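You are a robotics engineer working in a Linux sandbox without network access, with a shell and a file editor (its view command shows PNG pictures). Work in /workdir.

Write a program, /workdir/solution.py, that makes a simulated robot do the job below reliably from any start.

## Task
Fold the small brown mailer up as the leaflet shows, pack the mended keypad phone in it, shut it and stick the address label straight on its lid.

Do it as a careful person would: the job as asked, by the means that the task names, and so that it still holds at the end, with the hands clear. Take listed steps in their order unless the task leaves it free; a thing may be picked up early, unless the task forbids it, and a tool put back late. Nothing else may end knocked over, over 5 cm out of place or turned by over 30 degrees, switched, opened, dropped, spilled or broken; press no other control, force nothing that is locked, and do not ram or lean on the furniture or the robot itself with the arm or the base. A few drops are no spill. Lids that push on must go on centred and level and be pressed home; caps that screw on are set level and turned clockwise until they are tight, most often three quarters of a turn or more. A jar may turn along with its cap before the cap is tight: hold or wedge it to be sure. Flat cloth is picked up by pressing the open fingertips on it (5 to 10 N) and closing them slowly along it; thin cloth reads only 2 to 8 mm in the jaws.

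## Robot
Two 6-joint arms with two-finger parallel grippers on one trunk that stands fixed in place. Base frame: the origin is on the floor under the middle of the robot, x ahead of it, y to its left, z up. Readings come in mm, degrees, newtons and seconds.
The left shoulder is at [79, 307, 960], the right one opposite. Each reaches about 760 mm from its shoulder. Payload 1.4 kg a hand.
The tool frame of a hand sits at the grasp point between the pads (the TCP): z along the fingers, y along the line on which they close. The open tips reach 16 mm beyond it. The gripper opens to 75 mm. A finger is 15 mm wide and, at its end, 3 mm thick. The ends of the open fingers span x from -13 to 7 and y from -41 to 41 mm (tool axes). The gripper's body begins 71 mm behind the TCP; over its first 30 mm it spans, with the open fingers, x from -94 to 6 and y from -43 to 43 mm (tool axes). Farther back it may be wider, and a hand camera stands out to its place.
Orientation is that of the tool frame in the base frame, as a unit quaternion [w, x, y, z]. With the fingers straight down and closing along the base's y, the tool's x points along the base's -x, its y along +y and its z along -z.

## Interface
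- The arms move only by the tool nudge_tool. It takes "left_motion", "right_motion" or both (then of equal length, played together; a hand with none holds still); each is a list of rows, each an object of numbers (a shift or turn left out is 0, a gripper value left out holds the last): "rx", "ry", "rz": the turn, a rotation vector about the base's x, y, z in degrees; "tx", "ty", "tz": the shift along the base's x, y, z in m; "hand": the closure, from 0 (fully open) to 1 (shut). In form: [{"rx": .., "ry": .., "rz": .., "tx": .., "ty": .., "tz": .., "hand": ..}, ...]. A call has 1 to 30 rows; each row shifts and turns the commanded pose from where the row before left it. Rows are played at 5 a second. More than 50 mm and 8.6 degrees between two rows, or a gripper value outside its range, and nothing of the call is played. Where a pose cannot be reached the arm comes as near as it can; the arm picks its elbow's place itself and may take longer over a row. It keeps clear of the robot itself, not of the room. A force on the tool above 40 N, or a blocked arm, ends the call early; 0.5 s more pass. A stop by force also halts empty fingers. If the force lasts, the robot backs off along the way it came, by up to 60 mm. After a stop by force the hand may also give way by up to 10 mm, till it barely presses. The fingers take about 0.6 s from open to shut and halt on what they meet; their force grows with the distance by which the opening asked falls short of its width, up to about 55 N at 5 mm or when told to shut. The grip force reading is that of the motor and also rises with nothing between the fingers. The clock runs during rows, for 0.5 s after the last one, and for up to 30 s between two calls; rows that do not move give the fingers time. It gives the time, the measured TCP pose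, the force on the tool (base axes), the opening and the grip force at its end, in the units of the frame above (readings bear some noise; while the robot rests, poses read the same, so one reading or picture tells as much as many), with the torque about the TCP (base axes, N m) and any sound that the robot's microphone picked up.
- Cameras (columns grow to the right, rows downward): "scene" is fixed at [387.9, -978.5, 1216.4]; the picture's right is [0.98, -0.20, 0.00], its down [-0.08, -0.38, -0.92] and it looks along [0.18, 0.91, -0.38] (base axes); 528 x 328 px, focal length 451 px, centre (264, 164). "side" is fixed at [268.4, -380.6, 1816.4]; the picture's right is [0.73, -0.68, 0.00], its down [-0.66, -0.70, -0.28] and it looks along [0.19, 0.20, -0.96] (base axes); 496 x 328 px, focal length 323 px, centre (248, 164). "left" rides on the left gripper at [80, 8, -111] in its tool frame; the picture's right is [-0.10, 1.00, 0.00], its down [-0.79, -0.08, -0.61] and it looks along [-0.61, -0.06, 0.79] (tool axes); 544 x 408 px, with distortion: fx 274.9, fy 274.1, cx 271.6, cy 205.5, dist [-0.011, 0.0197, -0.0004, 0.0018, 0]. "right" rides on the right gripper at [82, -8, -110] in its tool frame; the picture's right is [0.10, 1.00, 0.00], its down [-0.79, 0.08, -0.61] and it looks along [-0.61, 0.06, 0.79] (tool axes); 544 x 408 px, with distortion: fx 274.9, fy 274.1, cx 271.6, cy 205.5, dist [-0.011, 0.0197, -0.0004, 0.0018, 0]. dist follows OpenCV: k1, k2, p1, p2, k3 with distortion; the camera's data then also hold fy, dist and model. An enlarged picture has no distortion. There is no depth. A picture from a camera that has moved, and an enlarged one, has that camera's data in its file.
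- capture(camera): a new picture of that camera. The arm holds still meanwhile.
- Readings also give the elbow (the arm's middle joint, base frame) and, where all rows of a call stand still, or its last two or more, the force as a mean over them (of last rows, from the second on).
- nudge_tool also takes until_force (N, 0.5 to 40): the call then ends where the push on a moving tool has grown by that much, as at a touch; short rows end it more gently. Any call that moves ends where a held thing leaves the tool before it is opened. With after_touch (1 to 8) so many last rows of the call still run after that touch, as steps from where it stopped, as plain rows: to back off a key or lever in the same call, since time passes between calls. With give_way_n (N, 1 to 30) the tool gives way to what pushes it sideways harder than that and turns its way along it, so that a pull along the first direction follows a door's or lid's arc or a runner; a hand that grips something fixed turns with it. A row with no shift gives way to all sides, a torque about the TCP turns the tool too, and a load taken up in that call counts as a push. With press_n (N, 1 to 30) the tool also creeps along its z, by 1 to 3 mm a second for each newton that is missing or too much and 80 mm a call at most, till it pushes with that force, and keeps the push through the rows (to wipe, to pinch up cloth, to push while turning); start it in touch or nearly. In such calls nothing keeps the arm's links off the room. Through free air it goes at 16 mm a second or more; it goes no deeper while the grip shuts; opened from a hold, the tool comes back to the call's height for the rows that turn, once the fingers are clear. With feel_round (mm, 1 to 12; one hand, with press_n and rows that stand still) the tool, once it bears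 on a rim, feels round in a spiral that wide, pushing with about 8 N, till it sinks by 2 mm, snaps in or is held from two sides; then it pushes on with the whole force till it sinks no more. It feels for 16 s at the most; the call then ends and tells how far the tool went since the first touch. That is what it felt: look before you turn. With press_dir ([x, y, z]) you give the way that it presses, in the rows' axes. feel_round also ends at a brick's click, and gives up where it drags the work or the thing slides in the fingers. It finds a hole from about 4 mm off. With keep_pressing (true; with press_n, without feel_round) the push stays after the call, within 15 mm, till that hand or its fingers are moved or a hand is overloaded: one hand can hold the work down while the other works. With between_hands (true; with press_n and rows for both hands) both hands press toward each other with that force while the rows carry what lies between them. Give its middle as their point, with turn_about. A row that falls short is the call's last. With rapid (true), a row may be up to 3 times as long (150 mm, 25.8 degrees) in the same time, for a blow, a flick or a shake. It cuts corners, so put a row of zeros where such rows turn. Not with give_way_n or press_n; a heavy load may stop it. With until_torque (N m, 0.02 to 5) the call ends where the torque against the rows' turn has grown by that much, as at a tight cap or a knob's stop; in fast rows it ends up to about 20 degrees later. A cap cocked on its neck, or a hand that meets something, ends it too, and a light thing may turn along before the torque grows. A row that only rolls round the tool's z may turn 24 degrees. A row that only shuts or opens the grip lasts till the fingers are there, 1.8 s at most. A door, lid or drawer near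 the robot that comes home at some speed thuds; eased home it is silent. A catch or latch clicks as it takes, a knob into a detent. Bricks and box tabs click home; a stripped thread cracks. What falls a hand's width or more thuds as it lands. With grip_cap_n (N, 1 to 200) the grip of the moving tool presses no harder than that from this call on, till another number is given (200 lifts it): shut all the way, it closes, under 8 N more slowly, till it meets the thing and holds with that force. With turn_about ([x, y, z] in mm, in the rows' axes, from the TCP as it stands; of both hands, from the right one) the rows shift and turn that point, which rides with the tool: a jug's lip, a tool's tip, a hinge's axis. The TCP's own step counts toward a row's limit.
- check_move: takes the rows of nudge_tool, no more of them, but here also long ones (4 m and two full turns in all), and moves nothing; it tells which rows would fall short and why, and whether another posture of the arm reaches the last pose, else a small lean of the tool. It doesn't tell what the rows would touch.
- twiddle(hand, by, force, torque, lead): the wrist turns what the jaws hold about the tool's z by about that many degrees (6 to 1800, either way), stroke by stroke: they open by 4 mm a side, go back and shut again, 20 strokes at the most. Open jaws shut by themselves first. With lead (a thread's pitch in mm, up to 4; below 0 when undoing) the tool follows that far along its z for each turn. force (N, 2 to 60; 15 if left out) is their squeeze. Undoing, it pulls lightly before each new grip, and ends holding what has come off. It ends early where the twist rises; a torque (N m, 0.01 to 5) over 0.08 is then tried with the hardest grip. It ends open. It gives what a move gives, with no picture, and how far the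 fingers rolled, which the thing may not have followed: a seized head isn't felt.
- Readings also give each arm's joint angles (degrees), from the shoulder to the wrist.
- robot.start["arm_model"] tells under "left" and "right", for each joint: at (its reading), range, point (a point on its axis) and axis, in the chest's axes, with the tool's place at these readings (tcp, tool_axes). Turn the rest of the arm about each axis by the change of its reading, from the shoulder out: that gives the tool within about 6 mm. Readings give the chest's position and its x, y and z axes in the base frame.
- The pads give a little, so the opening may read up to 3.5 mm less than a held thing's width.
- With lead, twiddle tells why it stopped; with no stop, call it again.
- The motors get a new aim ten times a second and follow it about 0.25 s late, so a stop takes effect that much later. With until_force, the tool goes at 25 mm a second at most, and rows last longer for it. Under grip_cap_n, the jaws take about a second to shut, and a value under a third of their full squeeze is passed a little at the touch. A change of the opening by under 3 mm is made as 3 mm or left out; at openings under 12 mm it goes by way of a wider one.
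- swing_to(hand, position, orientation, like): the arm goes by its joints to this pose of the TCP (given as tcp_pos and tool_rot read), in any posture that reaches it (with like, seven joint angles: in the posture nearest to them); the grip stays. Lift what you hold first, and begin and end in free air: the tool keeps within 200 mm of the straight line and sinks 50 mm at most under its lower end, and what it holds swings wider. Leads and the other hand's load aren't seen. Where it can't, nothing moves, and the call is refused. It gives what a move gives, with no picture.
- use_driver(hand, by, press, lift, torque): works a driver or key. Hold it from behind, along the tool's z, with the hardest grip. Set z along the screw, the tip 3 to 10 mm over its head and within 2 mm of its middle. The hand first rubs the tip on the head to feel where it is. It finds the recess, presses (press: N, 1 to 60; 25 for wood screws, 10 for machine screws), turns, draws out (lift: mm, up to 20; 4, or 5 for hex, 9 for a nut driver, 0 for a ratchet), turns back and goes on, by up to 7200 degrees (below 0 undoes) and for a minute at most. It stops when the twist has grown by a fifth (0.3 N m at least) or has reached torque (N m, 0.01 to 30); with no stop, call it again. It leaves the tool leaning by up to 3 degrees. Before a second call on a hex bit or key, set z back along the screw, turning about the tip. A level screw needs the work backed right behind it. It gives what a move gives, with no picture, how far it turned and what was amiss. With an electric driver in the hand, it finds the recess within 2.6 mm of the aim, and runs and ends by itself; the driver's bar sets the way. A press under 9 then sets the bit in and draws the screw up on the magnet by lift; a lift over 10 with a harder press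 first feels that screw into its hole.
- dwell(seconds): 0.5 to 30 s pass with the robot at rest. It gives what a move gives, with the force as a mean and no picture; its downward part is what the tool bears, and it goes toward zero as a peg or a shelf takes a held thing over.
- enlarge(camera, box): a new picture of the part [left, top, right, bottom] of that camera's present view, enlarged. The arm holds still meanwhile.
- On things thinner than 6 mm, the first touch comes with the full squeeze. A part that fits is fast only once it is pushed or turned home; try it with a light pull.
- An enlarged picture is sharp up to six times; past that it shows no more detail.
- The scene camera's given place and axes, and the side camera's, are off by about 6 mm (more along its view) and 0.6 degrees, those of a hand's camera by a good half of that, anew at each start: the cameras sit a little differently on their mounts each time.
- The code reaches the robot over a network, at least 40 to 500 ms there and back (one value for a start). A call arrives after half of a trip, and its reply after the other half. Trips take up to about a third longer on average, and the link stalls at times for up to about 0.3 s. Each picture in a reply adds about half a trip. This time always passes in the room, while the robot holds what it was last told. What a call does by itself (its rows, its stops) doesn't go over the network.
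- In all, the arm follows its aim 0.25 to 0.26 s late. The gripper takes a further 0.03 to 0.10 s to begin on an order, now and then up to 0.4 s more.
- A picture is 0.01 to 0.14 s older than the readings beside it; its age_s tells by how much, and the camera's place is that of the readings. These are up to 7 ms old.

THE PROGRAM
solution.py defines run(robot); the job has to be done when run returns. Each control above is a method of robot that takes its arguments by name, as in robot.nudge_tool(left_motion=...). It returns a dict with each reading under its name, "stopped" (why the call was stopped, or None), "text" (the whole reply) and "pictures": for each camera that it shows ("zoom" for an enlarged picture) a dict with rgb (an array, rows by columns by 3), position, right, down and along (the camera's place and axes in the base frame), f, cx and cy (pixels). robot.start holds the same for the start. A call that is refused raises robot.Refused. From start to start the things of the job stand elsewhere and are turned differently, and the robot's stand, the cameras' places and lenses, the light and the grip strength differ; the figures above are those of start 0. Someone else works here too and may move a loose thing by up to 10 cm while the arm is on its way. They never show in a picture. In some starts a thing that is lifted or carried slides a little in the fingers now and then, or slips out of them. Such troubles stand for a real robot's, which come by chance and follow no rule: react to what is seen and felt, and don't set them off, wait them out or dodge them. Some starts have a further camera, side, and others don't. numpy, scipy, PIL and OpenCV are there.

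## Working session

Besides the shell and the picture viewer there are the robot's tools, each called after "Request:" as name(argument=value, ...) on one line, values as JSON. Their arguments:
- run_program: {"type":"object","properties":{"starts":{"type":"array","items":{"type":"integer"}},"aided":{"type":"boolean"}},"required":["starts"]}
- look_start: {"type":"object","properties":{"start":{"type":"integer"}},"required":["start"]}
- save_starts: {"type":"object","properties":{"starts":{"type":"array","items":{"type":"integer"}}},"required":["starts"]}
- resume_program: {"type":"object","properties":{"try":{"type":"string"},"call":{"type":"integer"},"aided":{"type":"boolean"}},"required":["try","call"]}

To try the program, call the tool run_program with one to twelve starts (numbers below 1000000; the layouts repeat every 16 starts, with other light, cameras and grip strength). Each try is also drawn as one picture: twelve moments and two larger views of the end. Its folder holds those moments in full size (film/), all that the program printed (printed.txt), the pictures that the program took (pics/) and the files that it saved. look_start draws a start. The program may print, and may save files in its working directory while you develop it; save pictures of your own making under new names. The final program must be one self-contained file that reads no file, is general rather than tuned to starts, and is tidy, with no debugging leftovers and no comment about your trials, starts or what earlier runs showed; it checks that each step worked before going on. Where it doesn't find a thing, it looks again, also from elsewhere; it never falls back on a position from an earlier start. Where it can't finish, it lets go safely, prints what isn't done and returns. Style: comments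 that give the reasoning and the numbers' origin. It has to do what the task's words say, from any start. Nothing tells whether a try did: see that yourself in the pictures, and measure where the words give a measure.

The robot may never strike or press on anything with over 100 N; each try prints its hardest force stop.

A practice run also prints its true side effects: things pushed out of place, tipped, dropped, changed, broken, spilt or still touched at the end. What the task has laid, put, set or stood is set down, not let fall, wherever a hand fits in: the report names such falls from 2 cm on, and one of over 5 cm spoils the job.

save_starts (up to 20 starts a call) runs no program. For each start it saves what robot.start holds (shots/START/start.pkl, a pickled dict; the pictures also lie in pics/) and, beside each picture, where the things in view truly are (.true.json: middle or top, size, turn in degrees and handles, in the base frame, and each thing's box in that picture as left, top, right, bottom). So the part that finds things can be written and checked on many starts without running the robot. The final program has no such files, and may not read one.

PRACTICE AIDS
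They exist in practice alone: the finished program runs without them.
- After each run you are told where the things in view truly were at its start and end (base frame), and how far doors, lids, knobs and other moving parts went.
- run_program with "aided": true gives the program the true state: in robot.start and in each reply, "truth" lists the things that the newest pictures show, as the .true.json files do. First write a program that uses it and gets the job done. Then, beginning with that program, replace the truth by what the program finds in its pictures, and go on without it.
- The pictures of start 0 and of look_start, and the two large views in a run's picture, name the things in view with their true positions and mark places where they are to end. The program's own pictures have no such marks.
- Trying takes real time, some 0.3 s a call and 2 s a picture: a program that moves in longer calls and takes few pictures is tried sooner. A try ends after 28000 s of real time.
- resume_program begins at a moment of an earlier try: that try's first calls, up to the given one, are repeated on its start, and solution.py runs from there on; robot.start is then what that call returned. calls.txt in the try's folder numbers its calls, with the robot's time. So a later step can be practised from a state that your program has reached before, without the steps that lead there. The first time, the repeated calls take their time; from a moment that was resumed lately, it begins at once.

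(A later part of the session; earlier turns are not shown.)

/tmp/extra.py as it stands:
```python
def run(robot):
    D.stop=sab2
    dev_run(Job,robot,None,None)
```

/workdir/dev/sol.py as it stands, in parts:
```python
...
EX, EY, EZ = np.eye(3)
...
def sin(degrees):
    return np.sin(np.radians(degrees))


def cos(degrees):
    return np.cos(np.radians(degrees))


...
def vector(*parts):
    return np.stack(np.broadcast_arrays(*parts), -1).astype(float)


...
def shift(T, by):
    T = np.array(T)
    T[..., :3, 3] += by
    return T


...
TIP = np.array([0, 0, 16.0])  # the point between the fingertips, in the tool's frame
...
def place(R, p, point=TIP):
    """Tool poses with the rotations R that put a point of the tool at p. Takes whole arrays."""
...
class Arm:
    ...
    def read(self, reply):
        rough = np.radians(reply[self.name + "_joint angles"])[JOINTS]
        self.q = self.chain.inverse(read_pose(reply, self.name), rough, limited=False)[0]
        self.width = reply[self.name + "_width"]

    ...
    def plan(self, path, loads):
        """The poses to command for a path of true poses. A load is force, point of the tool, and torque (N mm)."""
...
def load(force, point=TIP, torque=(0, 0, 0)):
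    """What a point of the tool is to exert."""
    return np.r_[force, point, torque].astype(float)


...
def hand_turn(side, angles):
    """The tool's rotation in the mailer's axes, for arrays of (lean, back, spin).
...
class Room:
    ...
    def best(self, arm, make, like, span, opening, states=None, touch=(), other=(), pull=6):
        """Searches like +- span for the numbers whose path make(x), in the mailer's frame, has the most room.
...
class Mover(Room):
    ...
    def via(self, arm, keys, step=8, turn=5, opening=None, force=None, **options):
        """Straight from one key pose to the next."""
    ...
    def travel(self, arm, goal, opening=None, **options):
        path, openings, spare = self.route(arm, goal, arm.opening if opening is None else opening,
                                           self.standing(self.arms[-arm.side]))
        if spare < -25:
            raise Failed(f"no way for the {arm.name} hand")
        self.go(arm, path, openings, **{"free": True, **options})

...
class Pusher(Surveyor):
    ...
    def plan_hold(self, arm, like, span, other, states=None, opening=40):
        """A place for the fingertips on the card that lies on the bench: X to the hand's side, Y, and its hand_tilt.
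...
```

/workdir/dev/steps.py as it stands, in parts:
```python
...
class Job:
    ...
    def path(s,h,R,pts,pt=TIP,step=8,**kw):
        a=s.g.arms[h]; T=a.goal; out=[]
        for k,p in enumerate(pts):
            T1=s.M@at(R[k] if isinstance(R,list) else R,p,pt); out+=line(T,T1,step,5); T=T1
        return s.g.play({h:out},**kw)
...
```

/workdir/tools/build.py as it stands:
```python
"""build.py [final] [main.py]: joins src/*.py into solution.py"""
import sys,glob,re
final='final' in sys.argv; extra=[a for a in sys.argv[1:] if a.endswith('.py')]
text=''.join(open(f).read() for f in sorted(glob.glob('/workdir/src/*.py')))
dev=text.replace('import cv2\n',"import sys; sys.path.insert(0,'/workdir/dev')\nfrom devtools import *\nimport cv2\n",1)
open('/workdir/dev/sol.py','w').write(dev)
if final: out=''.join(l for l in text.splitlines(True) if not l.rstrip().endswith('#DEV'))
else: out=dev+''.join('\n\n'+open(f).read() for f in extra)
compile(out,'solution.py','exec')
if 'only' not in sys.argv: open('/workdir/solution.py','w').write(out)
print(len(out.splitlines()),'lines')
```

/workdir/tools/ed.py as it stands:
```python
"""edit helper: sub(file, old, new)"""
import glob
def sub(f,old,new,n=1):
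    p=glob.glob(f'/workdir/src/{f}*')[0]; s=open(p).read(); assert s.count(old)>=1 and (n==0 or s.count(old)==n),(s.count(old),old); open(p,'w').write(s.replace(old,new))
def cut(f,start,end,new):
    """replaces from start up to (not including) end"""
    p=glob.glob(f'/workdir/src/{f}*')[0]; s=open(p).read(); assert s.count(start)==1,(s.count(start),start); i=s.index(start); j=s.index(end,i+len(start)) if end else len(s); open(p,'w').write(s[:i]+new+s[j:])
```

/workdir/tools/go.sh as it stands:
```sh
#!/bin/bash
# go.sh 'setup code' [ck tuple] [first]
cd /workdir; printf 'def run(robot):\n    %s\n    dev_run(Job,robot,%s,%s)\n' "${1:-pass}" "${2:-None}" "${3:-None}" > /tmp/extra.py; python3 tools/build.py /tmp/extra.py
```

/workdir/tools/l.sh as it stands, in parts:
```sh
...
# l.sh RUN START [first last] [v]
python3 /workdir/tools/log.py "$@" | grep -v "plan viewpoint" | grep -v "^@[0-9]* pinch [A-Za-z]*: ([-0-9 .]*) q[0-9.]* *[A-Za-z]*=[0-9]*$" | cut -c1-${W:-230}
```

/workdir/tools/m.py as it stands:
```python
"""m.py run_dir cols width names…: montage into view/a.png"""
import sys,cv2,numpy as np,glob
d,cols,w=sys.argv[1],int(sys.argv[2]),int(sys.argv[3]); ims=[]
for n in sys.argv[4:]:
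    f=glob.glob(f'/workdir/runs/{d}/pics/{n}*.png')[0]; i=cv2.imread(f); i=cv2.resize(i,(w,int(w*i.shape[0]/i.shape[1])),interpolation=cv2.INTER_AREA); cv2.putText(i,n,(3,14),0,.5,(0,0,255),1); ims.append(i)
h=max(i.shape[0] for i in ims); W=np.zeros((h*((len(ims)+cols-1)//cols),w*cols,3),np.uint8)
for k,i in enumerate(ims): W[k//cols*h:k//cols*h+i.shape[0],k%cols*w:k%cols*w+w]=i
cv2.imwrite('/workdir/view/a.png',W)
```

```bash
cd /workdir; sed -n 1,215p src/80_folding.py
```

```text
# ---------------------------------------------------------------------------------------------------- folding up
KEEPS = 0.58  # a crease that is bent and held for some seconds keeps this share of the angle


class Folder(Pusher):
    """The leaflet's steps up to the open box.

    Each step is a generator: up to its `yield` it only plans, so it can be tried out for other places of the mailer.
    It leaves in self.angles what it expects the next look to find.
    """

    def pinch(self, name):
        """Turns up the edge of a flat panel, which no finger gets under.

        One finger stands on the card behind the crease. The other closes on the edge, and lifts it as the hand tilts.
        """
        if name == "front":
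            arm, edge, inward, bent = self.arms[1], (35, -102, 0), EY, self.angles[name]
        else:
            arm = self.arms[-1 if name[0] == "L" else 1]
            edge, inward, bent = (194 * arm.side, 0, 0), -arm.side * EX, self.flap(arm.side)
        E = pose(np.stack([np.cross(inward, EZ), inward, EZ], 1), edge)  # y leads from the edge into the card
        flip, length, tilt = np.sign(E[:3, 0] @ (arm.side, -1, 0)), 48, 29

        def inner(opening):
            return TIP - EY * flip * opening / 2

        def hand(lean, tilt, y, z, opening):
            return E @ place(turned("XY", -tilt, lean) @ axes(-EZ, flip * EX), (0, y, z), inner(opening))

        y = length * (1 - cos(bent)) + OPEN - 4
        lean, = self.best(arm, lambda x: np.stack([hand(x[:, 0], *key, OPEN) for key in (
            (-2.5, y, 0), (tilt, y - 12, 0), (tilt / 2, y - 12, 50))], 1), [0], [30], OPEN, touch=PANELS, pull=8)[1]
        yield
        self.travel(arm, self.M @ hand(lean, -2.5, y, 50, OPEN), OPEN, cap=200, rest=0)
        self.via(arm, [self.M @ hand(lean, -2.5, y, 8, OPEN)], step=12, free=True)
        self.work(arm, [hand(lean, -2.5, y, z, OPEN) for z in (4, 0)], None, -6 * EZ, inner(20))
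        self.work(arm, [hand(lean, -2.5, y, 0, OPEN)] * 3, 0, -8 * EZ, inner(27), cap=6)
        dev_log("  closed", arm.width, apply(inv(E), self.tip(arm, inner(arm.width))), verbose=True)  #DEV
        if arm.width > 45:  # else the finger has missed the edge
            outer = apply(inv(E), self.tip(arm, inner(-arm.width)))[1]
            arc = np.arange(bent, 100)  # where the edge can go
            arc_y, arc_z = outer + length * (cos(bent) - cos(arc)), length * sin(arc) - CARD / 2
            path, openings = [], []
            for share in np.r_[0, np.linspace(0, 1, 8)]:
                # The edge stays where it is on the outer pad, while the inner finger slides 10 mm toward the crease.
                t, y = -2.5 + (tilt + 2.5) * share, outer + arm.width - 10 * share
                k = np.abs((arc_y - y) * sin(t) + arc_z * cos(t) - length * sin(bent) - CARD / 2).argmin()
                openings.append((y - arc_y[k]) * cos(t) + arc_z[k] * sin(t) - 3)
                path.append(hand(lean, t, y, 0, openings[-1] + 3))
            self.work(arm, path, openings, [-22 * EZ] + [4 * inward - 22 * EZ] * 8, [inner(54)] + [inner(68)] * 8, cap=22)
            dev_log("  tilted", arm.width, openings[-1], verbose=True)  #DEV
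            dev_peek(self, "pinched")  #DEV
            self.rig.dwell(2)
            self.angles[name] += 10
        else:
            tilt = -2.5
        y = apply(inv(E), self.tip(arm, inner(arm.width)))[1]
        self.work(arm, [hand(lean, tilt, y, 2, arm.width), hand(lean, tilt, y, 8, OPEN)], [arm.width, OPEN], rest=0)
        self.via(arm, [self.M @ hand(lean, tilt / 2, y, 50, OPEN)], step=20, rest=0)

    def flap(self, side):
        return sum(self.angles[LETTER[side] + name] for name in ("out", "top", "in"))

    def lift_front(self):
        """Slides a finger's pad under the pinched-up front wall like a ramp, and bends it up a first time."""
        arm, bent, top = self.arms[1], self.angles["front"], 85
        tilt = np.interp(bent, (15, 70), (36, 10))
        overlap = min((self.spot("front", 22, -102, 0, {})[2] - 3) / cos(tilt), 12)

        def key(u, x):
            share, creases = np.clip((u - bent) / (100 - bent), 0, 1), {"front": u}
            slant, d, opening = tilt * (1 - share), np.interp(u, (30, 70), (overlap, 12)), np.interp(u, (40, 95), (OPEN, 36))
            p = (self.spot("front", 22, -102, 0, creases) - d * vector(0, -sin(slant), cos(slant)) if u < 90 - slant
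                 else self.spot("front", 22, d - 102, 0, creases))
            point, turn = TIP + EY * opening / 2, hand_turn(1, x[..., :3] * (1 - share) + x[..., 3:] * share)
            return Touch(place(turn, p, point), vector(0, sin(u), cos(u)), creases, opening, point)

        gap = 0.6 * overlap + 8
        plan = Plan(self, arm, key, [(bent, 0, 0, -gap, 35), (bent, 0, 0, -gap, 0)], np.linspace(bent, top, 6),
                    [(40, 0, 0, -12), (40, 0, 0, -12, 40)], [20, tilt, 90, 40, 5, 90], [10, 0, 0, 10, 5, 0], ["front"])
        hold = self.plan_hold(self.arms[-1], [12, 20, 24, 80, 0], [25, 15, 18, 60, 0], plan.space, plan.states)
        yield
        self.approach(plan, cap=200)
        self.hold(hold)
        self.enter(plan, step=8)
        self.via(arm, [self.M @ shift(plan.at(bent).pose, 2 * EY)], step=4)
        self.follow(plan, bent, top, 14, 0.05)
        self.leave(plan, 70, 55)
        self.unhold(hold.arm)
        self.angles["front"] = 41

    def sweeping(self, arm, name, x, y, first, last, off=3, way=1):
        """The key of a sweep: the shut fingertips push a panel round at (x, y), or back if `way` is -1.

        The hand turns from one hand_turn to another between the angles first and last.
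        """
        def key(u, numbers):
            creases, share = {name: way * u}, np.clip((u - first) / (last - first), 0, 1)
            if name in ("front", "back") and u > 135:  # its ears then bear on the side flaps
                creases.update({letter + name[0] + "ear": 3 * (135 - u) for letter in "LR"})
            turn = hand_turn(arm.side, numbers[..., :3] * (1 - share) + numbers[..., 3:] * share)
            p = self.spot(name, x, y, off if way > 0 else -CARD - off, creases)
            return Touch(place(turn, p), way * frames(self.state(**creases))[name][:3, 2], creases)

        return key

    def plan_back(self, entry, stages, leave, before=None):
        """The left fingers reach in behind the lid from the side, just above the back wall."""
        arm = self.arms[-1]
        return Plan(self, arm, self.sweeping(arm, "back", -68, 109, 36, 110), [(entry, 0, -85), (entry,)], stages, leave,
                    [62, -5, 0, 55, 0, 0], [14, 20, 25, 20, 25, 30], ["back", "lid", "Lbear", "Lwing"], before=before)

    def prop_back(self):
        """Breaks the back crease. Pressing the raised front wall down rocks the mailer, and lets a finger under it."""
        front, holder = self.angles["front"], self.arms[1]
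        plan = self.plan_back(36, (36, 50, 70, 85), [(36,), (36, 0, -85)], {"tilt": front - 13, "front": front - 13, "back": -3})
        press = self.plan_hold(holder, [25, -84, 15, 45, 0], [0, 0, 14, 45, 30], plan.space, [{}], 0)
        hold = self.plan_hold(holder, [-26, 16, 32, 68, 0], [20, 6, 15, 40, 0], plan.space, plan.states[5:9], 30)
        # A tuck flap that gets under the leaflet's edge cannot rise, and the mailer may slip 8 mm toward it.
        self.cramp += 2 * max(0, 16 - block_gap(apply(self.M, lifted(PANELS["tuck"].outline.points)), self.blocks["leaflet"]).min())
        yield
        touch = self.M @ shift(press.pose, 30 * vector(0, 1 - cos(front), sin(front)))  # 30 mm up the wall
        press, high = self.M @ press.pose, shift(touch, 28 * EZ)
        self.approach(plan)
        self.travel(holder, high, 0, cap=20, rest=0)
        self.via(holder, [touch, shift(press, 2 * EZ)], step=6, force=-3 * EZ, rest=0)
        self.via(holder, [shift(press, EZ)], force=-12 * EZ)
        dev_peek(self, "rocked")  #DEV
        self.enter(plan, step=14, force=1.5 * EZ, free=False)
        self.via(holder, [high], step=5)
        dev_peek(self, "propped")  #DEV
        self.angles.update(back=36, front=min(front, 32))
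        self.hold(hold._replace(force=20), high=15)
        dev_peek(self, "held")  #DEV
        self.follow(plan, 36, 70, 17, 0, 3, tolerance=6)
        self.leave(plan, 55)
        self.unhold(holder)
        self.angles["back"] = 42

    def sweep(self, plan, hold, first, last, stride, slope, most, back):
        self.approach(plan)
        self.hold(hold)
        self.enter(plan)
        self.follow(plan, first, last, stride, slope, most=most, tolerance=3)
        self.rig.dwell(7)
        self.leave(plan, *back)
        self.unhold(hold.arm)

    def raise_back(self):
        """Folds the back wall over as far as the lid leaves room for the holding hand. It springs back to 70 degrees."""
        bent, top = min(self.angles["back"], 85) - 5, 122
        plan = self.plan_back(bent, np.linspace(bent, top, 7), [(63, 13), (63, 37, -82, 0, 45)])
        hold = self.plan_hold(self.arms[1], [-38, -24, 38, 40, 45], [15, 6, 12, 30, 45], plan.space, plan.states, 0)
        yield
        self.sweep(plan, hold._replace(force=18), bent, top, 16, 0.04, 16, (107, 92, 77))
        self.angles["back"] = KEEPS * top

    def raise_front(self):
        """Folds the front wall over until its ears meet the side flaps."""
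        arm, bent, top = self.arms[1], min(self.angles["front"], 85), 141
        plan = Plan(self, arm, self.sweeping(arm, "front", 58, -92, bent, 110), [(bent, 2, 10, -32, 35), (bent, 2, 0, -24, -2), (bent, 2)],
                    np.linspace(bent, top, 8), [(80, 11), (80, 11, 20, -10, 45)], [44, 30, 15, 44, 5, 15],
                    [16, 20, 40, 16, 20, 40], ["front", "Rfear", "Lfear"])
        hold = self.plan_hold(self.arms[-1], [-12, 20, 36, 75, 0], [20, 8, 14, 50, 0], plan.space, plan.states, 36)
        yield
        self.sweep(plan, hold, bent, top, 15, 0.045, 8, (120, 100))
        self.angles["front"] = 82

    def fold_ear(self, side, wall):
        """Sweeps an ear round to nearly flat on its wall; it springs back to square."""
        arm, name, top = self.arms[side], LETTER[side] + wall[0] + "ear", 144
        bent = min(self.angles[name], 90)
        y, away, like, span = {
            "back": (69, (40 * side, 0, 30), [52, 10, 30, 40, 25, 55], [10, 20, 50, 20, 20, 50]),
            "front": (-69, (0, 0, 45), [45, 22, 85, 40, -3, 20], [8, 8, 20, 15, 8, 25])}[wall]
        plan = Plan(self, arm, self.sweeping(arm, name, 128 * side, y, bent, top, 5), [(bent, 11, *away), (bent, 11)],
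                    np.linspace(bent, top, 8), [(80, 9), (80, 9, 15 * side, 0, 42)], like, span, [name])
        hold = self.plan_hold(self.arms[-side], [15, 0, 20, 80, 0], [25, 10, 20, 40, 0], plan.space)
        yield
        self.sweep(plan, hold, bent - 8, top, 38, 0.008, 5, (120, 100))
        self.angles[name] = KEEPS * top

    def lift_side(self, side):
        """Scoops up a side flap's edge, clamps it and lifts it, which bends the outer wall's crease a first time."""
        arm, (outer, top, inner) = self.arms[side], (LETTER[side] + name for name in ("out", "top", "in"))
        bent = self.flap(side)
        d = min((self.spot(inner, 194.3 * side, -6, 0, {})[2] + 1) / cos(38), 14)
        # The outer and the inner wall's crease, the hand's lean, the opening, and how far the pad reaches past the edge.
        table = [(0, bent, 38, 60, d), (4, (bent + 46) / 2, 38, 55, d), (6, 46, 38, 45, d + 2), (6, 46, 38, 24, 24),
                 (6, 46, 38, CARD, 24), (30, 40, 20, CARD, 24), (55, 32, 3, CARD, 24), (78, 22, -10, CARD, 24)]

        def key(u, x):
            a, b, lean, opening, overlap = between(table, u)
            creases, point = {outer: a, top: 0, inner: b}, TIP - (0, side * opening / 2, overlap)
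            p = self.spot(inner, 194.3 * side, -6, 0, creases)
            hinge = self.spot(*((inner, 148 * side) if u < 3 else (outer, 93 * side)), -6, -CARD / 2, creases)
            return Touch(place(turned("YX", side * lean, x[..., 0]) @ UPRIGHT, p, point), unit(np.cross(p - hinge, side * EY)),
                         creases, opening * (opening > CARD), point)

        plan = Plan(self, arm, key, [(0, 0, 22 * side, 0, 35), (0, 0, 16 * side)], range(8), [(5.4, 0, 8 * side, 0, 44)],
                    [5], [20], [outer, top, inner])
        hold = self.plan_floor(self.arms[-side], plan.space)
        yield
        self.approach(plan, cap=200)
        self.hold(hold)
        self.enter(plan, step=10)
        self.through(arm, [plan.at(0)], step=5)
        self.follow(plan, 0, 2, 1, 0.8, most=5, tolerance=3)
        self.through(arm, [plan.at(3)], step=8, force=self.M[:3, :3] @ plan.at(3).push * 1.5, rest=0)
        self.through(arm, [plan.at(4)], step=3, rest=4, cap=30)
        dev_log("  clamp", arm.width, verbose=True)  #DEV
        self.follow(plan, 4, 7, 0.75, 0.3, 3, most=9, tolerance=3)
```

```bash
cd /workdir; awk '/>> prop_back/{f=1} f' runs/085_start47/verbose.txt | grep -v "phone seen\|anchored" | cut -c1-330 | head -34; echo; for r in runs/08[1-5]_*; do [ -f $r/log.txt ] && echo -n "$(basename $r | sed 's/_start/:/')=$(grep -c '>> prop_back' $r/log.txt) "; done
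```

```text
>> prop_back @176
  plan __init__ left [ 61   4 -12  64  -8   0] Lwing 2 lid 15 Lin 16
  plan plan_hold right [ 25 -84  15  45   0] bench 25 trunk 46 reach 86
  plan plan_hold right [-25  14  36  28   0] front 10 lid 10 tuck 19
  plan carry_phone left [5 6 0] front 24 bench 26 trunk 46
  plan __init__ left [ 61   4 -12  64  -8   0] Lwing 2 lid 15 Lin 16
  plan plan_hold right [ 25 -84  15  45   0] bench 25 trunk 46 reach 86
  plan plan_hold right [-25  14  36  28   0] front 10 lid 10 tuck 19
  follow 53>67.2(3.0N e-14 p6) 70>76.7(0.7N e-6 p4)
  plan viewpoint left [ 27  55 335] trunk 46 reach 47 Rfear 54
  plan viewpoint right [ 27  55 335] other arm 26 trunk 46 front 46
[#193 t359 wall305 cpu50] [413.  33. -85.] q0.99  Lin=22 Rin=20 back=0(5!) front=28 lid=5
>> lift_front @194
  plan __init__ right [20 30 90 40  5 90] Rfear 18 front 18 bench 27
  plan plan_hold left [ 23  22  41 117   0] other arm 11 bench 17 Lin 25
  plan carry_phone left [5 6 0] front 24 bench 26 trunk 46
  plan __init__ right [20 30 90 40  5 90] Rfear 18 front 18 bench 27
  plan plan_hold left [ 23  22  41 117   0] other arm 11 bench 17 Lin 25
  follow 41.6>43.9(1.2N e-2 p4) 55.6>54.7(1.6N e0 p3) 69.6>72(2.3N e-2 p1) 83.6>79.5(2.7N e3 p1) 85>80.6(3.2N e3 p1) 85>80.6(3.8N e3 p1) 85>80.6(4.3N e3 p1) 85>80.6(4.9N e3 p2) 85>80.6(5.4N e3 p2) 85>81.7(5.9N e2 p1)
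  plan viewpoint left [ 27  55 335] trunk 46 front 47 Rfear 50
  plan viewpoint right [ 27  55 335] other arm 26 trunk 46 Lfear 46
[#216 t402 wall345 cpu55] [413.  34. -85.] q1.00  Lin=23 Rin=21 back=0(5!) front=45 lid=5
>> prop_back @217
  plan __init__ left [ 62  -9  -8  65 -14 -11] Lwing 3 bench 8 Lin 15
  plan plan_hold right [ 25 -84  15  45   0] bench 25 trunk 46 reach 90
  plan plan_hold right [-25  12  39  28   0] front 10 lid 10 tuck 18
  plan carry_phone left [5 6 0] front 24 bench 26 trunk 46
  plan __init__ left [ 62  -9  -8  65 -14 -11] Lwing 3 bench 8 Lin 15
  plan plan_hold right [ 25 -84  15  45   0] bench 25 trunk 46 reach 90
  plan plan_hold right [-25  12  39  28   0] front 10 lid 10 tuck 18
  follow 53>62(3.0N e-9 p4) 70>74.1(0.5N e-4 p2)
  plan viewpoint left [ 27  55 335] trunk 46 reach 48 Rfear 50
  plan viewpoint right [ 27  55 335] other arm 26 trunk 46 Lfear 46
[#234 t443 wall377 cpu60] [380.  30. -91.] q0.94  Lin=23 Lwing=-4 Rfear=47(0!) Rin=21 Rtop=76(0!) back=-1(5!) front=35 lid=6

081:11=1 081:19=4 081:32=1 081:34=2 081:41=1 082:19=3 082:23=2 082:28=1 082:32=1 082:34=2 082:41=0 083:32=1 083:33=1 083:36=1 083:38=1 083:41=1 083:42=1 085:35=2 085:39=1 085:46=1 085:47=5 085:50=2 085:53=6 085:55=2 085:71=1 
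```

```bash
cd /workdir; cat > /tmp/w/pb.py <<'E'
import re,glob,sys
for r in sorted(glob.glob('/workdir/runs/0%s_*'%sys.argv[1])):
    try: L=open(r+'/verbose.txt').read().split('\n')
    except: continue
    last=None
    for i,l in enumerate(L):
        if l.startswith('[#'): last=l
        if l.startswith('>> prop_back'):
            j=i+1; fol=None; notes=''; plan=''
            while j<len(L) and not L[j].startswith('[#'):
                if L[j].startswith('  follow'): fol=L[j][9:50]
                if 'note' in L[j] or 'FAIL' in L[j]: notes+=L[j][10:60]
                if 'plan __init__' in L[j]: plan=L[j][21:]
                j+=1
            if fol is None or j>=len(L): continue
            g=lambda l,k:(re.findall(r'\b'+k+r'=(-?\d+(?:\(-?\d+!\))?)',l) or ['0'])[0]
            p=lambda l:[float(x) for x in re.findall(r'\] \[(.*?)\]',l)[0].split()]
            a,b=p(last),p(L[j])
            print(r.split('/')[-1].replace('_start',':'),'%4d %4d %4d'%tuple(a),'f',g(last,'front'),'lid',g(last,'lid'),'-> back',g(L[j],'back'),'f',g(L[j],'front'),'d %d %d %d'%tuple(y-x for x,y in zip(a,b)),'|',re.sub(r'\(.*?\)','',fol)[:16],'|',re.sub(' +',' ',plan)[:36],notes)
E
python3 /tmp/w/pb.py '[78][0-9]' | awk '{ok=($10+0>=22)} !ok || /^08[35]/' | cut -c1-150
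```

```text
071:11  416   17  -94 f 40 lid 0 -> back 42 f 31 d 6 -4 3 | 53>37.1 53>44  | [ 61 9 -20 66 -5 3] Lwing 3 reach 5  
071:5  409   14  -75 f 45 lid 0 -> back 42 f 34 d 9 2 2 | 53>37.1 53>41.4( | [ 62 8 -16 63 -4 -9] Lwing 3 Lin 7 l 
071:9  408  114  -80 f 42 lid 0 -> back 41 f 33 d 5 -7 2 | 53>37.1 53>46.5( | [ 62 8 -16 63 -4 -9] Lwing 3 Lin 11  
072:11  424    8  -92 f 40 lid 0 -> back 42 f 31 d 7 -2 2 | 53>36.2 53>45.7( | [ 63 6 -13 66 -7 -10] Lwing 3 reach  
072:4  433   18  -87 f 40 lid 0 -> back 42 f 30 d 3 -8 0 | 53>37.1 53>47.4 | [58 9 0 71 4 -4] Lwing 1 Lin 5 lid 1 
072:5  432   -6  -80 f 41 lid 0 -> back 42 f 32 d -1 -8 -2 | 53>37.1 53>47.4( | [ 65 -14 1 62 -22 2] Lwing 3 Lin 6 b 
076:0  413 -112  -89 f 41 lid 0 -> back 42 f 31 d 6 -7 2 | 53>35.4 53>43.1( | [61 -2 0 61 2 -3] Lwing 0 phone 1 Li 
076:11  426   24  -93 f 42 lid 0 -> back 42 f 32 d 4 -11 1 | 53>39.7 53>48.3( | [ 58 8 -24 67 -5 4] Lwing 3 reach 3  
076:4  425   15  -89 f 42 lid 0 -> back 42 f 32 d 3 -7 1 | 53>37.1 53>45.7( | [ 61 10 -9 65 -10 -11] Lwing 1 Lin 6 
076:6  427   27  -89 f 32 lid 0 -> back 42 f 24 d 3 -10 -2 | 53>39.7 53>51.7  | [59 1 2 72 -5 -4] Lwing 1 phone 9 re 
076:8  450   23  -90 f 39 lid 0 -> back 42 f 29 d 6 -2 3 | 53>39.7 53>48.3( | [ 61 10 -22 66 -7 0] Lwing 3 reach 5 
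077:17  434   16  -93 f 39 lid 0 -> back 42 f 30 d 1 -6 2 | 53>36.2 53>47.4( | [ 63 14 -25 59 -7 -11] Lwing 3 reach 
077:21  427    8  -81 f 41 lid 0 -> back 42 f 31 d 6 -5 1 | 53>36.2 53>47.4( | [ 64 6 -13 66 -8 -2] Lwing 3 Lin 8 L 
077:24  444   13  -88 f 40 lid 0 -> back 42 f 31 d 1 -7 -1 | 53>37.1 53>49.1( | [ 62 2 -10 68 -4 7] Lwing 3 reach 5   stopped in row 8 (right hand): t
077:27  425   14  -91 f 41 lid 0 -> back 42 f 31 d 3 -5 2 | 53>36.2 53>49.1( | [ 61 5 -16 67 -2 -12] Lwing 3 phone  
077:31  417   56  -79 f 40 lid 0 -> back 38 f 30 d 3 -11 0 | 53>39.7 53>51.7( | [ 62 -11 -7 71 -17 -9] Lwing 3 bench 
078:26  403   17  -81 f 41 lid 0 -> back 40 f 31 d 6 -5 1 | 53>38.8 53>50 7 | [ 62 1 -11 67 -8 7] Lwing 3 Lin 8 ph 
078:28  427    3  -89 f 41 lid 0 -> back 39 f 31 d 7 -4 1 | 53>37.9 53>47.4( | [62 0 -8 68 -4 -1] Lwing 2 phone 4 r 
078:30  425   65  -79 f 40 lid 0 -> back 40 f 30 d 9 -6 0 | 53>36.2 53>48.3 | [ 63 5 -17 61 -6 -5] Lwing 2 Lin 15  
079:19  391   28  -87 f 41 lid 0 -> back 39 f 31 d 7 -4 2 | 53>37.1 53>47.4( | [ 64 1 -5 66 0 -14] Lwing 3 Lin 4 li 
079:23  398    7  -83 f 36 lid 0 -> back 38 f 28 d 4 -6 0 | 53>38.8 53>44  | [ 59 0 -5 64 1 -13] Lwing 1 phone 1  
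079:28  416   -3  -91 f 40 lid 0 -> back 39 f 31 d 4 -2 3 | 53>35.4 53>44  | [ 64 7 -14 66 -4 -3] Lwing 3 phone 4 
079:29  395    2  -89 f 41 lid 0 -> back 39 f 31 d 5 -6 1 | 53>39.7 53>49.1( | [ 63 3 -10 66 0 2] Lwing 2 phone 7 L 
081:11  422    2  -93 f 41 lid 0 -> back 39 f 31 d 1 -7 5 | 53>37.1 53>41.4( | [ 64 10 -17 63 -8 -2] Lwing 3 Lin 6  
081:19  387    7  -93 f 40 lid 0 -> back 0 f 15 d 5 1 1 | 53>66.3 70>76.7( | [ 63 4 -11 65 -5 4] Lwing 3 Lin 12 l 
081:19  398    8  -92 f 44 lid 0 -> back -12(0!) f 12 d 2 4 -1 | 53>66.3 70>74.9( | [ 61 5 -15 67 -3 5] Lwing 3 Lin 12 l  stopped in row 7 (right hand
081:19  408   11  -93 f 39(46!) lid 15 -> back 0 f 22(16!) d -5 2 0 | 53>67.2 70>74.9( | [63 4 -4 64 -4 17] Lwing 3 reach 7 L  stopped in row 7 (right
081:19  410   12  -93 f 39 lid 12 -> back -14(0!) f 14 d -6 -5 0 | 53>66.3 70>79.3( | [ 62 5 -10 64 -4 -1] Lwing 3 reach 7 
081:32  417  -14  -88 f 41 lid 0 -> back 39 f 31 d 6 -1 3 | 53>35.4 53>44  | [ 65 7 -11 64 -3 -2] Lwing 3 Lin 4 L 
081:34  379  128  -73 f 42 lid 0 -> back 0 f 15 d 10 7 3 | 53>62.9 70>72.4( | [ 62 4 -13 67 -3 -8] Lwing 3 Lin 12  
081:34  372  122  -67 f 45 lid 0 -> back 39 f 35 d 6 -11 0 | 53>38.8 53>47.4( | [ 64 -9 -6 68 -13 1] Lwing 3 bench 7 
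081:41  414  102  -87 f 41 lid 0 -> back 37 f 31 d 2 -13 0 | 53>41.4 70>66.3 | [ 62 11 -20 63 -6 -11] Lwing 3 lid 1 
082:19  368   10  -89 f 40 lid 0 -> back 38 f 31 d 2 -3 -1 | 53>44 70>68.1 | [ 65 7 -11 64 -3 -2] Lwing 3 Lin 8 L 
082:23  396   17  -79 f 40 lid 0 -> back 37 f 31 d -2 -4 -1 | 53>34.5 53>46.5( | [61 -1 -3 69 -2 2] Lwing 2 phone 2 L  stopped in row 8 (right hand): 
082:28  416   -3  -91 f 41 lid 0 -> back 37 f 31 d -2 -5 -3 | 53>38.8 53>49.1( | [62 0 -8 67 1 -8] Lwing 2 reach 5 ph 
082:32  420   -4  -88 f 41 lid 0 -> back 37 f 31 d -3 -4 -2 | 53>33.6 53>44.8( | [ 63 4 -11 65 -7 -3] Lwing 3 Lin 7 l 
082:34  371  133  -67 f 40 lid 0 -> back 38 f 31 d -1 -4 -1 | 53>37.9 53>46.5( | [ 63 6 -15 62 -6 -6] Lwing 3 Lin 11  
083:32  432   -6  -89 f 40 lid 0 -> back 37 f 30 d -4 -2 -1 | 53>34.5 53>44.8( | [ 64 5 -11 69 -5 9] Lwing 3 Lin 10 r 
083:33  424    7  -94 f 41 lid 0 -> back 37 f 31 d -3 -5 -1 | 53>39.7 53>50 70 | [ 63 10 -18 66 -7 0] Lwing 3 reach 4 
083:36  424   18  -89 f 40 lid 0 -> back 37 f 30 d -2 -5 -2 | 53>36.2 53>47.4( | [ 62 5 -3 63 3 -14] Lwing 1 Lin 2 ph 
083:38  421   15  -85 f 39 lid 0 -> back 37 f 30 d -3 -2 0 | 53>31.9 53>48.3( | [58 11 -4 69 2 0] Lwing 1 Lin 8 phon 
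083:41  417  103  -86 f 45 lid 0 -> back 38 f 35 d 5 -5 2 | 53>38.8 53>48.3( | [ 63 4 -11 67 -9 1] Lwing 3 Lin 5 re 
083:42  400   24  -82 f 39 lid 0 -> back 37 f 30 d -4 -4 1 | 53>38.8 53>40.5 | [ 61 4 -12 64 -8 0] Lwing 2 lid 15 L 
085:35  372   10  -88 f 41 lid 0 -> back 39 f 31 d 8 -2 1 | 53>37.1 53>50  | [ 64 1 -5 66 0 -14] Lwing 3 Lin 4 li 
085:39  397   13  -84 f 38 lid 0 -> back 38 f 29 d -3 -6 -1 | 53>36.2 53>42.2( | [59 1 3 69 -6 3] Lwing 1 Lin 2 phone 
085:46  414   82  -78 f 38 lid 0 -> back 38 f 29 d -1 -2 -1 | 53>37.9 53>46.5( | [64 4 -8 64 -5 -8] Lwing 3 Lin 12 li 
085:47  420   58  -81 f 39 lid 0 -> back 0(5!) f 28 d -7 -25 -4 | 53>67.2 70>76.7( | [ 61 4 -12 64 -8 0] Lwing 2 lid 15 L 
085:47  413   34  -85 f 45 lid 5 -> back -1(5!) f 35 d -33 -4 -6 | 53>62 70>74.1 | [ 62 -9 -8 65 -14 -11] Lwing 3 bench 
085:47  380   30  -91 f 35 lid 6 -> back -2(6!) f 35 d -34 -2 -6 | 53>63.8 70>74.1( | [ 63 -10 -3 64 -13 -9] Lwing 3 reach 
085:47  410   38  -87 f 35 lid 7 -> back -2(6!) f 34 d -30 -3 -7 | 53>68.1 70>72.4( | [ 66 -8 -7 61 -23 0] Lwing 3 bench 3 
085:50  376  127  -66 f 41 lid 0 -> back 38 f 31 d 1 -3 -4 | 53>37.9 53>50.8 | [ 64 -16 5 64 -17 -6] Lwing 2 Lin 7  
085:53  425    6  -83 f 44 lid 0 -> back -4 f 37 d -34 0 -2 | 53>62 70>78.4 | [ 64 4 -12 69 -4 -11] Lwing 3 Lin 4  
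085:53  391    6  -85 f 37 lid 5 -> back 0 f 37 d -36 -1 -3 | 53>66.3 70>74.1( | [ 64 -5 -11 60 -13 -6] Lwing 3 bench 
085:53  409   12  -89 f 36 lid 0 -> back -7(0!) f 34 d -34 -1 -2 | 53>63.8 70>71.5( | [ 62 -6 -13 58 -22 -12] Lwing 3 benc 
085:53  376   12  -91 f 32 lid 9 -> back 38 f 34 d -1 -3 -4 | 53>42.2 70>68.1 | [ 61 -2 1 69 3 -25] Lwing 2 phone 2  
085:55  390   14  -85 f 36 lid 0 -> back 37 f 27 d -1 -8 -3 | 53>40.5 53>49.1 | [59 -5 1 62 1 -9] Lwing 1 phone 1 Li 
085:71  392    8  -85 f 40 lid 0 -> back 39 f 31 d 3 -6 -2 | 53>37.9 53>44 7 | [ 53 15 -9 72 -6 -10] Lwing 2 Lin 8  
```

```bash
cd /workdir; grep -h ">> prop_back\|>> lift_front" runs/085_start53/log.txt runs/085_start47/log.txt; tools/go.sh 'D.peek=True; D.stop=lambda n,*a: n=="raise_back" or n=="prop_back" and D.job.tries[n,a]>=2' "('085',$(grep -h '>> prop_back' runs/085_start53/log.txt | head -1 | sed 's/.*@//'),53)"; tail -3 solution.py
```

```text
>> lift_front @158
>> prop_back @176
>> prop_back @194
>> prop_back @212
>> prop_back @227
>> prop_back @245
>> prop_back @261
>> lift_front @158
>> prop_back @176
>> lift_front @194
>> prop_back @217
>> prop_back @235
>> prop_back @253
>> prop_back @268
2687 lines
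def run(robot):
    D.peek=True; D.stop=lambda n,*a: n=="raise_back" or n=="prop_back" and D.job.tries[n,a]>=2
    dev_run(Job,robot,('085',176,53),None)
```

Request:
resume_program(try="085_start53", call=176, aided=true)

```text
start 53: the program ran to its end; ended at 567 s after 66 calls; force stops 0; side effects: none; picture: runs/086_start53/film.png
truly, at the start (base frame, mm): small brown mailer middle [496.0, -34.0, 741.0], turned -54.0 degrees; mended keypad phone middle [360.0, 221.0, 748.0], turned 146.0 degrees; small brown mailer inside top [500.0, -32.0, 743.0], turned -54.0 degrees; address label middle [480.0, -381.0, 815.0], turned -72.0 degrees; small brown mailer left front ear middle [368.0, 12.0, 741.0], turned to -0.0 degrees (shut 90.0, open 0.0); small brown mailer left inner wall middle [395.0, 104.0, 741.0], turned to 0.0 degrees (shut 90.0, open 0.0); small brown mailer left wall top middle [411.0, 83.0, 741.0], turned to 0.0 degrees (shut 90.0, open 0.0); small brown mailer left outer wall middle [427.0, 61.0, 741.0], turned to 0.0 degrees (shut 90.0, open 0.0); small brown mailer front wall middle [434.0, -80.0, 741.0], turned to 0.0 degrees (shut 90.0, open 0.0); small brown mailer left back ear middle [491.0, 103.0, 741.0], turned to 0.0 degrees (shut 90.0, open 0.0); small brown mailer right front ear middle [501.0, -171.0, 741.0], turned to -0.0 degrees (shut 90.0, open 0.0); small brown mailer back wall middle [559.0, 12.0, 741.0], turned to -0.0 degrees (shut 90.0, open 0.0); small brown mailer right outer wall middle [566.0, -129.0, 741.0], turned to 0.0 degrees (shut 90.0, open 0.0); small brown mailer left lid wing middle [564.0, 138.0, 741.0], turned to 0.0 degrees (shut 90.0, open 0.0); label feeder middle [516.0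, -370.0, 777.0], turned -72.0 degrees; small brown mailer right wall top middle [582.0, -151.0, 741.0], turned to 0.0 degrees (shut 90.0, open 0.0)
truly, at the end (base frame, mm): small brown mailer middle [351.0, -2.0, 742.0], turned -88.0 degrees; mended keypad phone middle [560.0, 261.0, 748.0], turned 148.0 degrees; small brown mailer inside top [355.0, -2.0, 743.0], turned -88.0 degrees; address label middle [480.0, -381.0, 815.0], turned -72.0 degrees; small brown mailer left inner wall middle [344.0, 168.0, 750.0], turned to 20.2 degrees (shut 90.0, open 0.0); small brown mailer right inner wall middle [358.0, -173.0, 750.0], turned to 18.3 degrees (shut 90.0, open 0.0); small brown mailer left wall top middle [345.0, 142.0, 742.0], turned to 0.5 degrees (shut 90.0, open 0.0); label feeder middle [516.0, -370.0, 777.0], turned -72.0 degrees; small brown mailer right wall top middle [357.0, -147.0, 742.0], turned to 1.2 degrees (shut 90.0, open 0.0); small brown mailer right front ear middle [284.0, -118.0, 755.0], turned to 0.0 degrees (shut 90.0, open 0.0); small brown mailer left front ear middle [275.0, 108.0, 755.0], turned to 0.0 degrees (shut 90.0, open 0.0); small brown mailer left outer wall middle [347.0, 115.0, 742.0], turned to 0.1 degrees (shut 90.0, open 0.0); small brown mailer right outer wall middle [356.0, -120.0, 742.0], turned to 0.0 degrees (shut 90.0, open 0.0); small brown mailer left back ear middle [423.0, 114.0, 742.0], turned to 0.1 degrees (shut 90.0, open 0.0); small brown mailer right back ear middle [433.0, -112.0, 742.0], turned to 0.1 degrees (shut 90.0, open 0.0); small brown mailer left lid wing middle [503.0, 103.0, 742.0], turned to 0.0 degrees (shut 90.0, open 0.0)
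truly, parts that move: small brown mailer left front ear turns from 90 (shut) to 0 (open) degrees: -0 at the start, -0 to 0.1 on the way, 0 at the end; small brown mailer left inner wall turns from 90 (shut) to 0 (open) degrees: 0 at the start, 0 to 43.1 on the way, 20.2 at the end; small brown mailer left wall top turns from 90 (shut) to 0 (open) degrees: 0 at the start, -0.1 to 11.8 on the way, 0.5 at the end; small brown mailer left outer wall turns from 90 (shut) to 0 (open) degrees: 0 at the start, -0.1 to 0.1 on the way, 0.1 at the end; small brown mailer front wall turns from 90 (shut) to 0 (open) degrees: 0 at the start, -0.1 to 84 on the way, 37.2 at the end; small brown mailer left back ear turns from 90 (shut) to 0 (open) degrees: 0 at the start, 0 to 0.1 on the way, 0.1 at the end; small brown mailer right front ear turns from 90 (shut) to 0 (open) degrees: -0 at the start, -0 to 0.1 on the way, 0 at the end; small brown mailer back wall turns from 90 (shut) to 0 (open) degrees: -0 at the start, -0 to -0 on the way, -0 at the end
Not done: the mailer is not folded up, the phone is not packed, the lid is not shut, the label is not on the lid
```

```bash
cd /workdir; grep -v "plan \|phone seen" runs/086_start53/verbose.txt | cut -c1-170; ls runs/086_start53/pics | grep zoom.png | tr '\n' ' '; N=$(ls runs/086_start53/pics | grep zoom.png | head -6 | cut -c1-4 | tr '\n' ' '); python3 tools/m.py 086_start53 3 520 $N
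```

```text
[#180 t416 wall240 cpu4] [425.   6. -83.] q0.99  Lin=21 Rin=20 front=45
>> prop_back @181
   ~ rocked #186 [387.  -1. -86.] Lin=20 Rin=18 front=38
   ~ propped #189 [387.  -1. -86.] Rin=18 front=38
   ~ held #193 [387.  -1. -86.] front=38
  follow 53>61.2(3.0N e-8 p4) 70>75.8(0.8N e-6 p2)
   ~ followed #196 [387.  -1. -86.] Lin=20 front=38
[#202 t468 wall277 cpu10] [389.   2. -84.] q0.99  Lin=21 Rin=20 front=38
>> prop_back @203
  phone clear -10 [561. 265. 330.] 1 1
  move phone [561. 265. -30.]
  phone close-up [-0.   0.5 -0.2]
   ~ set down #212 [386.  -2. -86.] Lin=20 Rin=18
  phone lies [-2.7  3.7 -0.7]
[#219 t504 wall303 cpu15] [389.   3. -84.] q1.00  Lin=21 Rin=20 front=39
>> prop_back @220
   ~ rocked #225 [352.  -2. -88.] Lin=20 Rin=18 front=37
   ~ propped #228 [352.  -2. -88.] Rin=18 front=37
   ~ held #232 [352.  -2. -88.] Lin=20 front=37
  follow 53>63.8(3.0N e-10 p4) 70>75.8(0.8N e-5 p1)
   ~ followed #235 [352.  -1. -88.] Lin=20 front=37
[#241 t558 wall341 cpu21] [354.   2. -87.] q1.00  Lin=21 Rin=20 front=37
END #242 t566 wall342 cpu21
221_zoom.png 228_zoom.png 231_zoom.png 235_zoom.png 239_zoom.png 245_zoom.png 256_zoom.png 263_zoom.png 270_zoom.png 273_zoom.png 278_zoom.png 281_zoom.png 287_zoom.png 
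```

View /workdir/view/a.png

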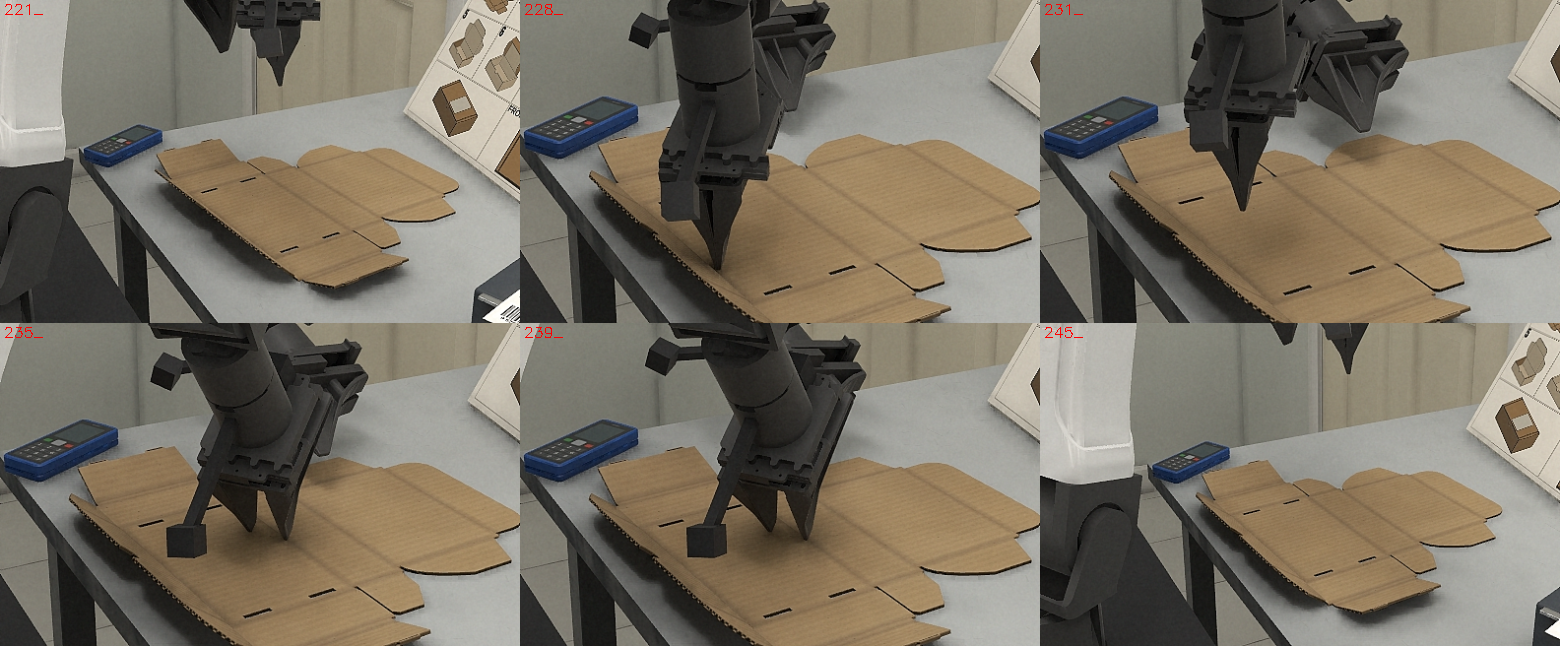

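```bash
cd /workdir; python3 - <<'E'
import sys; sys.path.insert(0,'/workdir/tools')
from ed import *
sub('80','''        press = self.plan_hold(holder, [25, -84, 15, 45, 0], [0, 0, 14, 45, 30], plan.space, [{}], 0)
''','''        # It presses with the edge of the rear finger's pad: the bare side of a finger slips down the wall.
        opening, pad = 50, TIP - 25 * EY
        press = self.best(holder, lambda x: place(hand_turn(1, vector(x[:, 0], -6, 90)), (25, -86, 0), pad)[:, None],
                          [10], [20], opening, [{}], other=plan.space)[0][0]
''')
sub('80','''        touch = self.M @ shift(press.pose, 30 * vector(0, 1 - cos(front), sin(front)))  # 30 mm up the wall
        press, high = self.M @ press.pose, shift(touch, 28 * EZ)
''','''        touch = self.M @ shift(press, 32 * vector(0, 1 - cos(front), sin(front)))  # 32 mm up the wall
        press, high = self.M @ press, shift(touch, 28 * EZ)
''')
sub('80','''        self.travel(holder, high, 0, cap=20, rest=0)
        self.via(holder, [touch, shift(press, 2 * EZ)], step=6, force=-3 * EZ, rest=0)
        self.via(holder, [shift(press, EZ)], force=-12 * EZ)
''','''        self.travel(holder, high, opening, cap=20, rest=0)
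        self.via(holder, [touch, shift(press, 2 * EZ)], step=6, force=load(-3 * EZ, pad), rest=0)
        self.via(holder, [shift(press, EZ)], force=load(-12 * EZ, pad))
''')
E
tools/go.sh 'D.peek=True; D.stop=lambda n,*a: n=="raise_back" or n=="prop_back" and D.job.tries[n,a]>=1' "('085',176,53)"
```

```text
2690 lines
```

Request:
resume_program(try="085_start53", call=176, aided=true)

```text
start 53: the program ran to its end; ended at 484 s after 28 calls; force stops 0; side effects: none; picture: runs/087_start53/film.png
truly, at the start (base frame, mm): small brown mailer middle [496.0, -34.0, 741.0], turned -54.0 degrees; mended keypad phone middle [360.0, 221.0, 748.0], turned 146.0 degrees; small brown mailer inside top [500.0, -32.0, 743.0], turned -54.0 degrees; address label middle [480.0, -381.0, 815.0], turned -72.0 degrees; small brown mailer left front ear middle [368.0, 12.0, 741.0], turned to -0.0 degrees (shut 90.0, open 0.0); small brown mailer left inner wall middle [395.0, 104.0, 741.0], turned to 0.0 degrees (shut 90.0, open 0.0); small brown mailer left wall top middle [411.0, 83.0, 741.0], turned to 0.0 degrees (shut 90.0, open 0.0); small brown mailer left outer wall middle [427.0, 61.0, 741.0], turned to 0.0 degrees (shut 90.0, open 0.0); small brown mailer front wall middle [434.0, -80.0, 741.0], turned to 0.0 degrees (shut 90.0, open 0.0); small brown mailer left back ear middle [491.0, 103.0, 741.0], turned to 0.0 degrees (shut 90.0, open 0.0); small brown mailer right front ear middle [501.0, -171.0, 741.0], turned to -0.0 degrees (shut 90.0, open 0.0); small brown mailer back wall middle [559.0, 12.0, 741.0], turned to -0.0 degrees (shut 90.0, open 0.0); small brown mailer right outer wall middle [566.0, -129.0, 741.0], turned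 to 0.0 degrees (shut 90.0, open 0.0); small brown mailer left lid wing middle [564.0, 138.0, 741.0], turned to 0.0 degrees (shut 90.0, open 0.0); label feeder middle [516.0, -370.0, 777.0], turned -72.0 degrees; small brown mailer right wall top middle [582.0, -151.0, 741.0], turned to 0.0 degrees (shut 90.0, open 0.0)
truly, at the end (base frame, mm): small brown mailer middle [421.0, -1.0, 741.0], turned -84.0 degrees; mended keypad phone middle [333.0, 257.0, 748.0], turned -151.0 degrees; small brown mailer inside top [425.0, -1.0, 743.0], turned -84.0 degrees; address label middle [480.0, -381.0, 815.0], turned -72.0 degrees; small brown mailer left inner wall middle [403.0, 168.0, 750.0], turned to 20.2 degrees (shut 90.0, open 0.0); label feeder middle [516.0, -370.0, 777.0], turned -72.0 degrees; small brown mailer left wall top middle [406.0, 143.0, 742.0], turned to 0.5 degrees (shut 90.0, open 0.0); small brown mailer right inner wall middle [438.0, -171.0, 751.0], turned to 18.3 degrees (shut 90.0, open 0.0); small brown mailer right front ear middle [360.0, -121.0, 754.0], turned to 0.0 degrees (shut 90.0, open 0.0); small brown mailer left front ear middle [337.0, 104.0, 754.0], turned to 0.0 degrees (shut 90.0, open 0.0); small brown mailer left outer wall middle [408.0, 116.0, 742.0], turned to 0.4 degrees (shut 90.0, open 0.0); small brown mailer right wall top middle [436.0, -145.0, 742.0], turned to 1.2 degrees (shut 90.0, open 0.0); small brown mailer left back ear middle [480.0, 119.0, 756.0], turned to 0.8 degrees (shut 90.0, open 0.0); small brown mailer right outer wall middle [433.0, -118.0, 742.0], turned to 0.9 degrees (shut 90.0, open 0.0); small brown mailer left lid wing middle [541.0, 111.0, 808.0], turned to 1.5 degrees (shut 90.0, open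 0.0); small brown mailer right back ear middle [503.0, -106.0, 756.0], turned to 0.1 degrees (shut 90.0, open 0.0)
truly, parts that move: small brown mailer left front ear turns from 90 (shut) to 0 (open) degrees: -0 at the start, -0 to 0.1 on the way, 0 at the end; small brown mailer left inner wall turns from 90 (shut) to 0 (open) degrees: 0 at the start, 0 to 20.2 on the way, 20.2 at the end; small brown mailer left wall top turns from 90 (shut) to 0 (open) degrees: 0 at the start, 0 to 0.5 on the way, 0.5 at the end; small brown mailer left outer wall turns from 90 (shut) to 0 (open) degrees: 0 at the start, 0 to 0.4 on the way, 0.4 at the end; small brown mailer front wall turns from 90 (shut) to 0 (open) degrees: 0 at the start, 0 to 44.3 on the way, 34.3 at the end; small brown mailer left back ear turns from 90 (shut) to 0 (open) degrees: 0 at the start, 0 to 8.3 on the way, 0.8 at the end; small brown mailer right front ear turns from 90 (shut) to 0 (open) degrees: -0 at the start, -0 to 0.1 on the way, 0 at the end; small brown mailer back wall turns from 90 (shut) to 0 (open) degrees: -0 at the start, -0 to 85.7 on the way, 39.8 at the end
Not done: the mailer is not folded up, the phone is not packed, the lid is not shut, the label is not on the lid
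```

```bash
cd /workdir; grep -v "plan [^p]\|phone seen" runs/087_start53/verbose.txt | cut -c1-170; N=$(ls runs/087_start53/pics | grep zoom.png | sed -n 2,4p | cut -c1-4 | tr '\n' ' '); python3 tools/m.py 087_start53 3 520 $N
```

```text
[#180 t416 wall10 cpu4] [424.   6. -83.] q0.99  Lin=21 Rin=20 front=45
>> prop_back @181
  plan prop_back right [10] bench 25 trunk 46 reach 67
  plan plan_hold right [-19  13  36  30   0] front 10 lid 10 tuck 19
  plan prop_back right [10] bench 25 trunk 46 reach 67
  plan plan_hold right [-19  13  36  30   0] front 10 lid 10 tuck 19
   ~ rocked #186 [414.  -1. -84.] Lin=20 Rin=18 front=28
   ~ propped #189 [415.  -2. -82.] Lin=20 front=34
   ~ held #193 [426.   3. -84.] Lbear=8 Lin=20 Lwing=5 back=39 front=34
  follow 53>34.5(3.0N e13 p14) 53>50(5.2N e1 p15) 70>65.5(5.6N e1 p19)
   ~ followed #197 [426.   3. -84.] Lbear=5 Lin=20 back=86 front=34
[#203 t472 wall63 cpu12] [424.   4. -83.] q0.92  Lin=21 Rin=20 back=39 front=34
END #204 t484 wall65 cpu12
```

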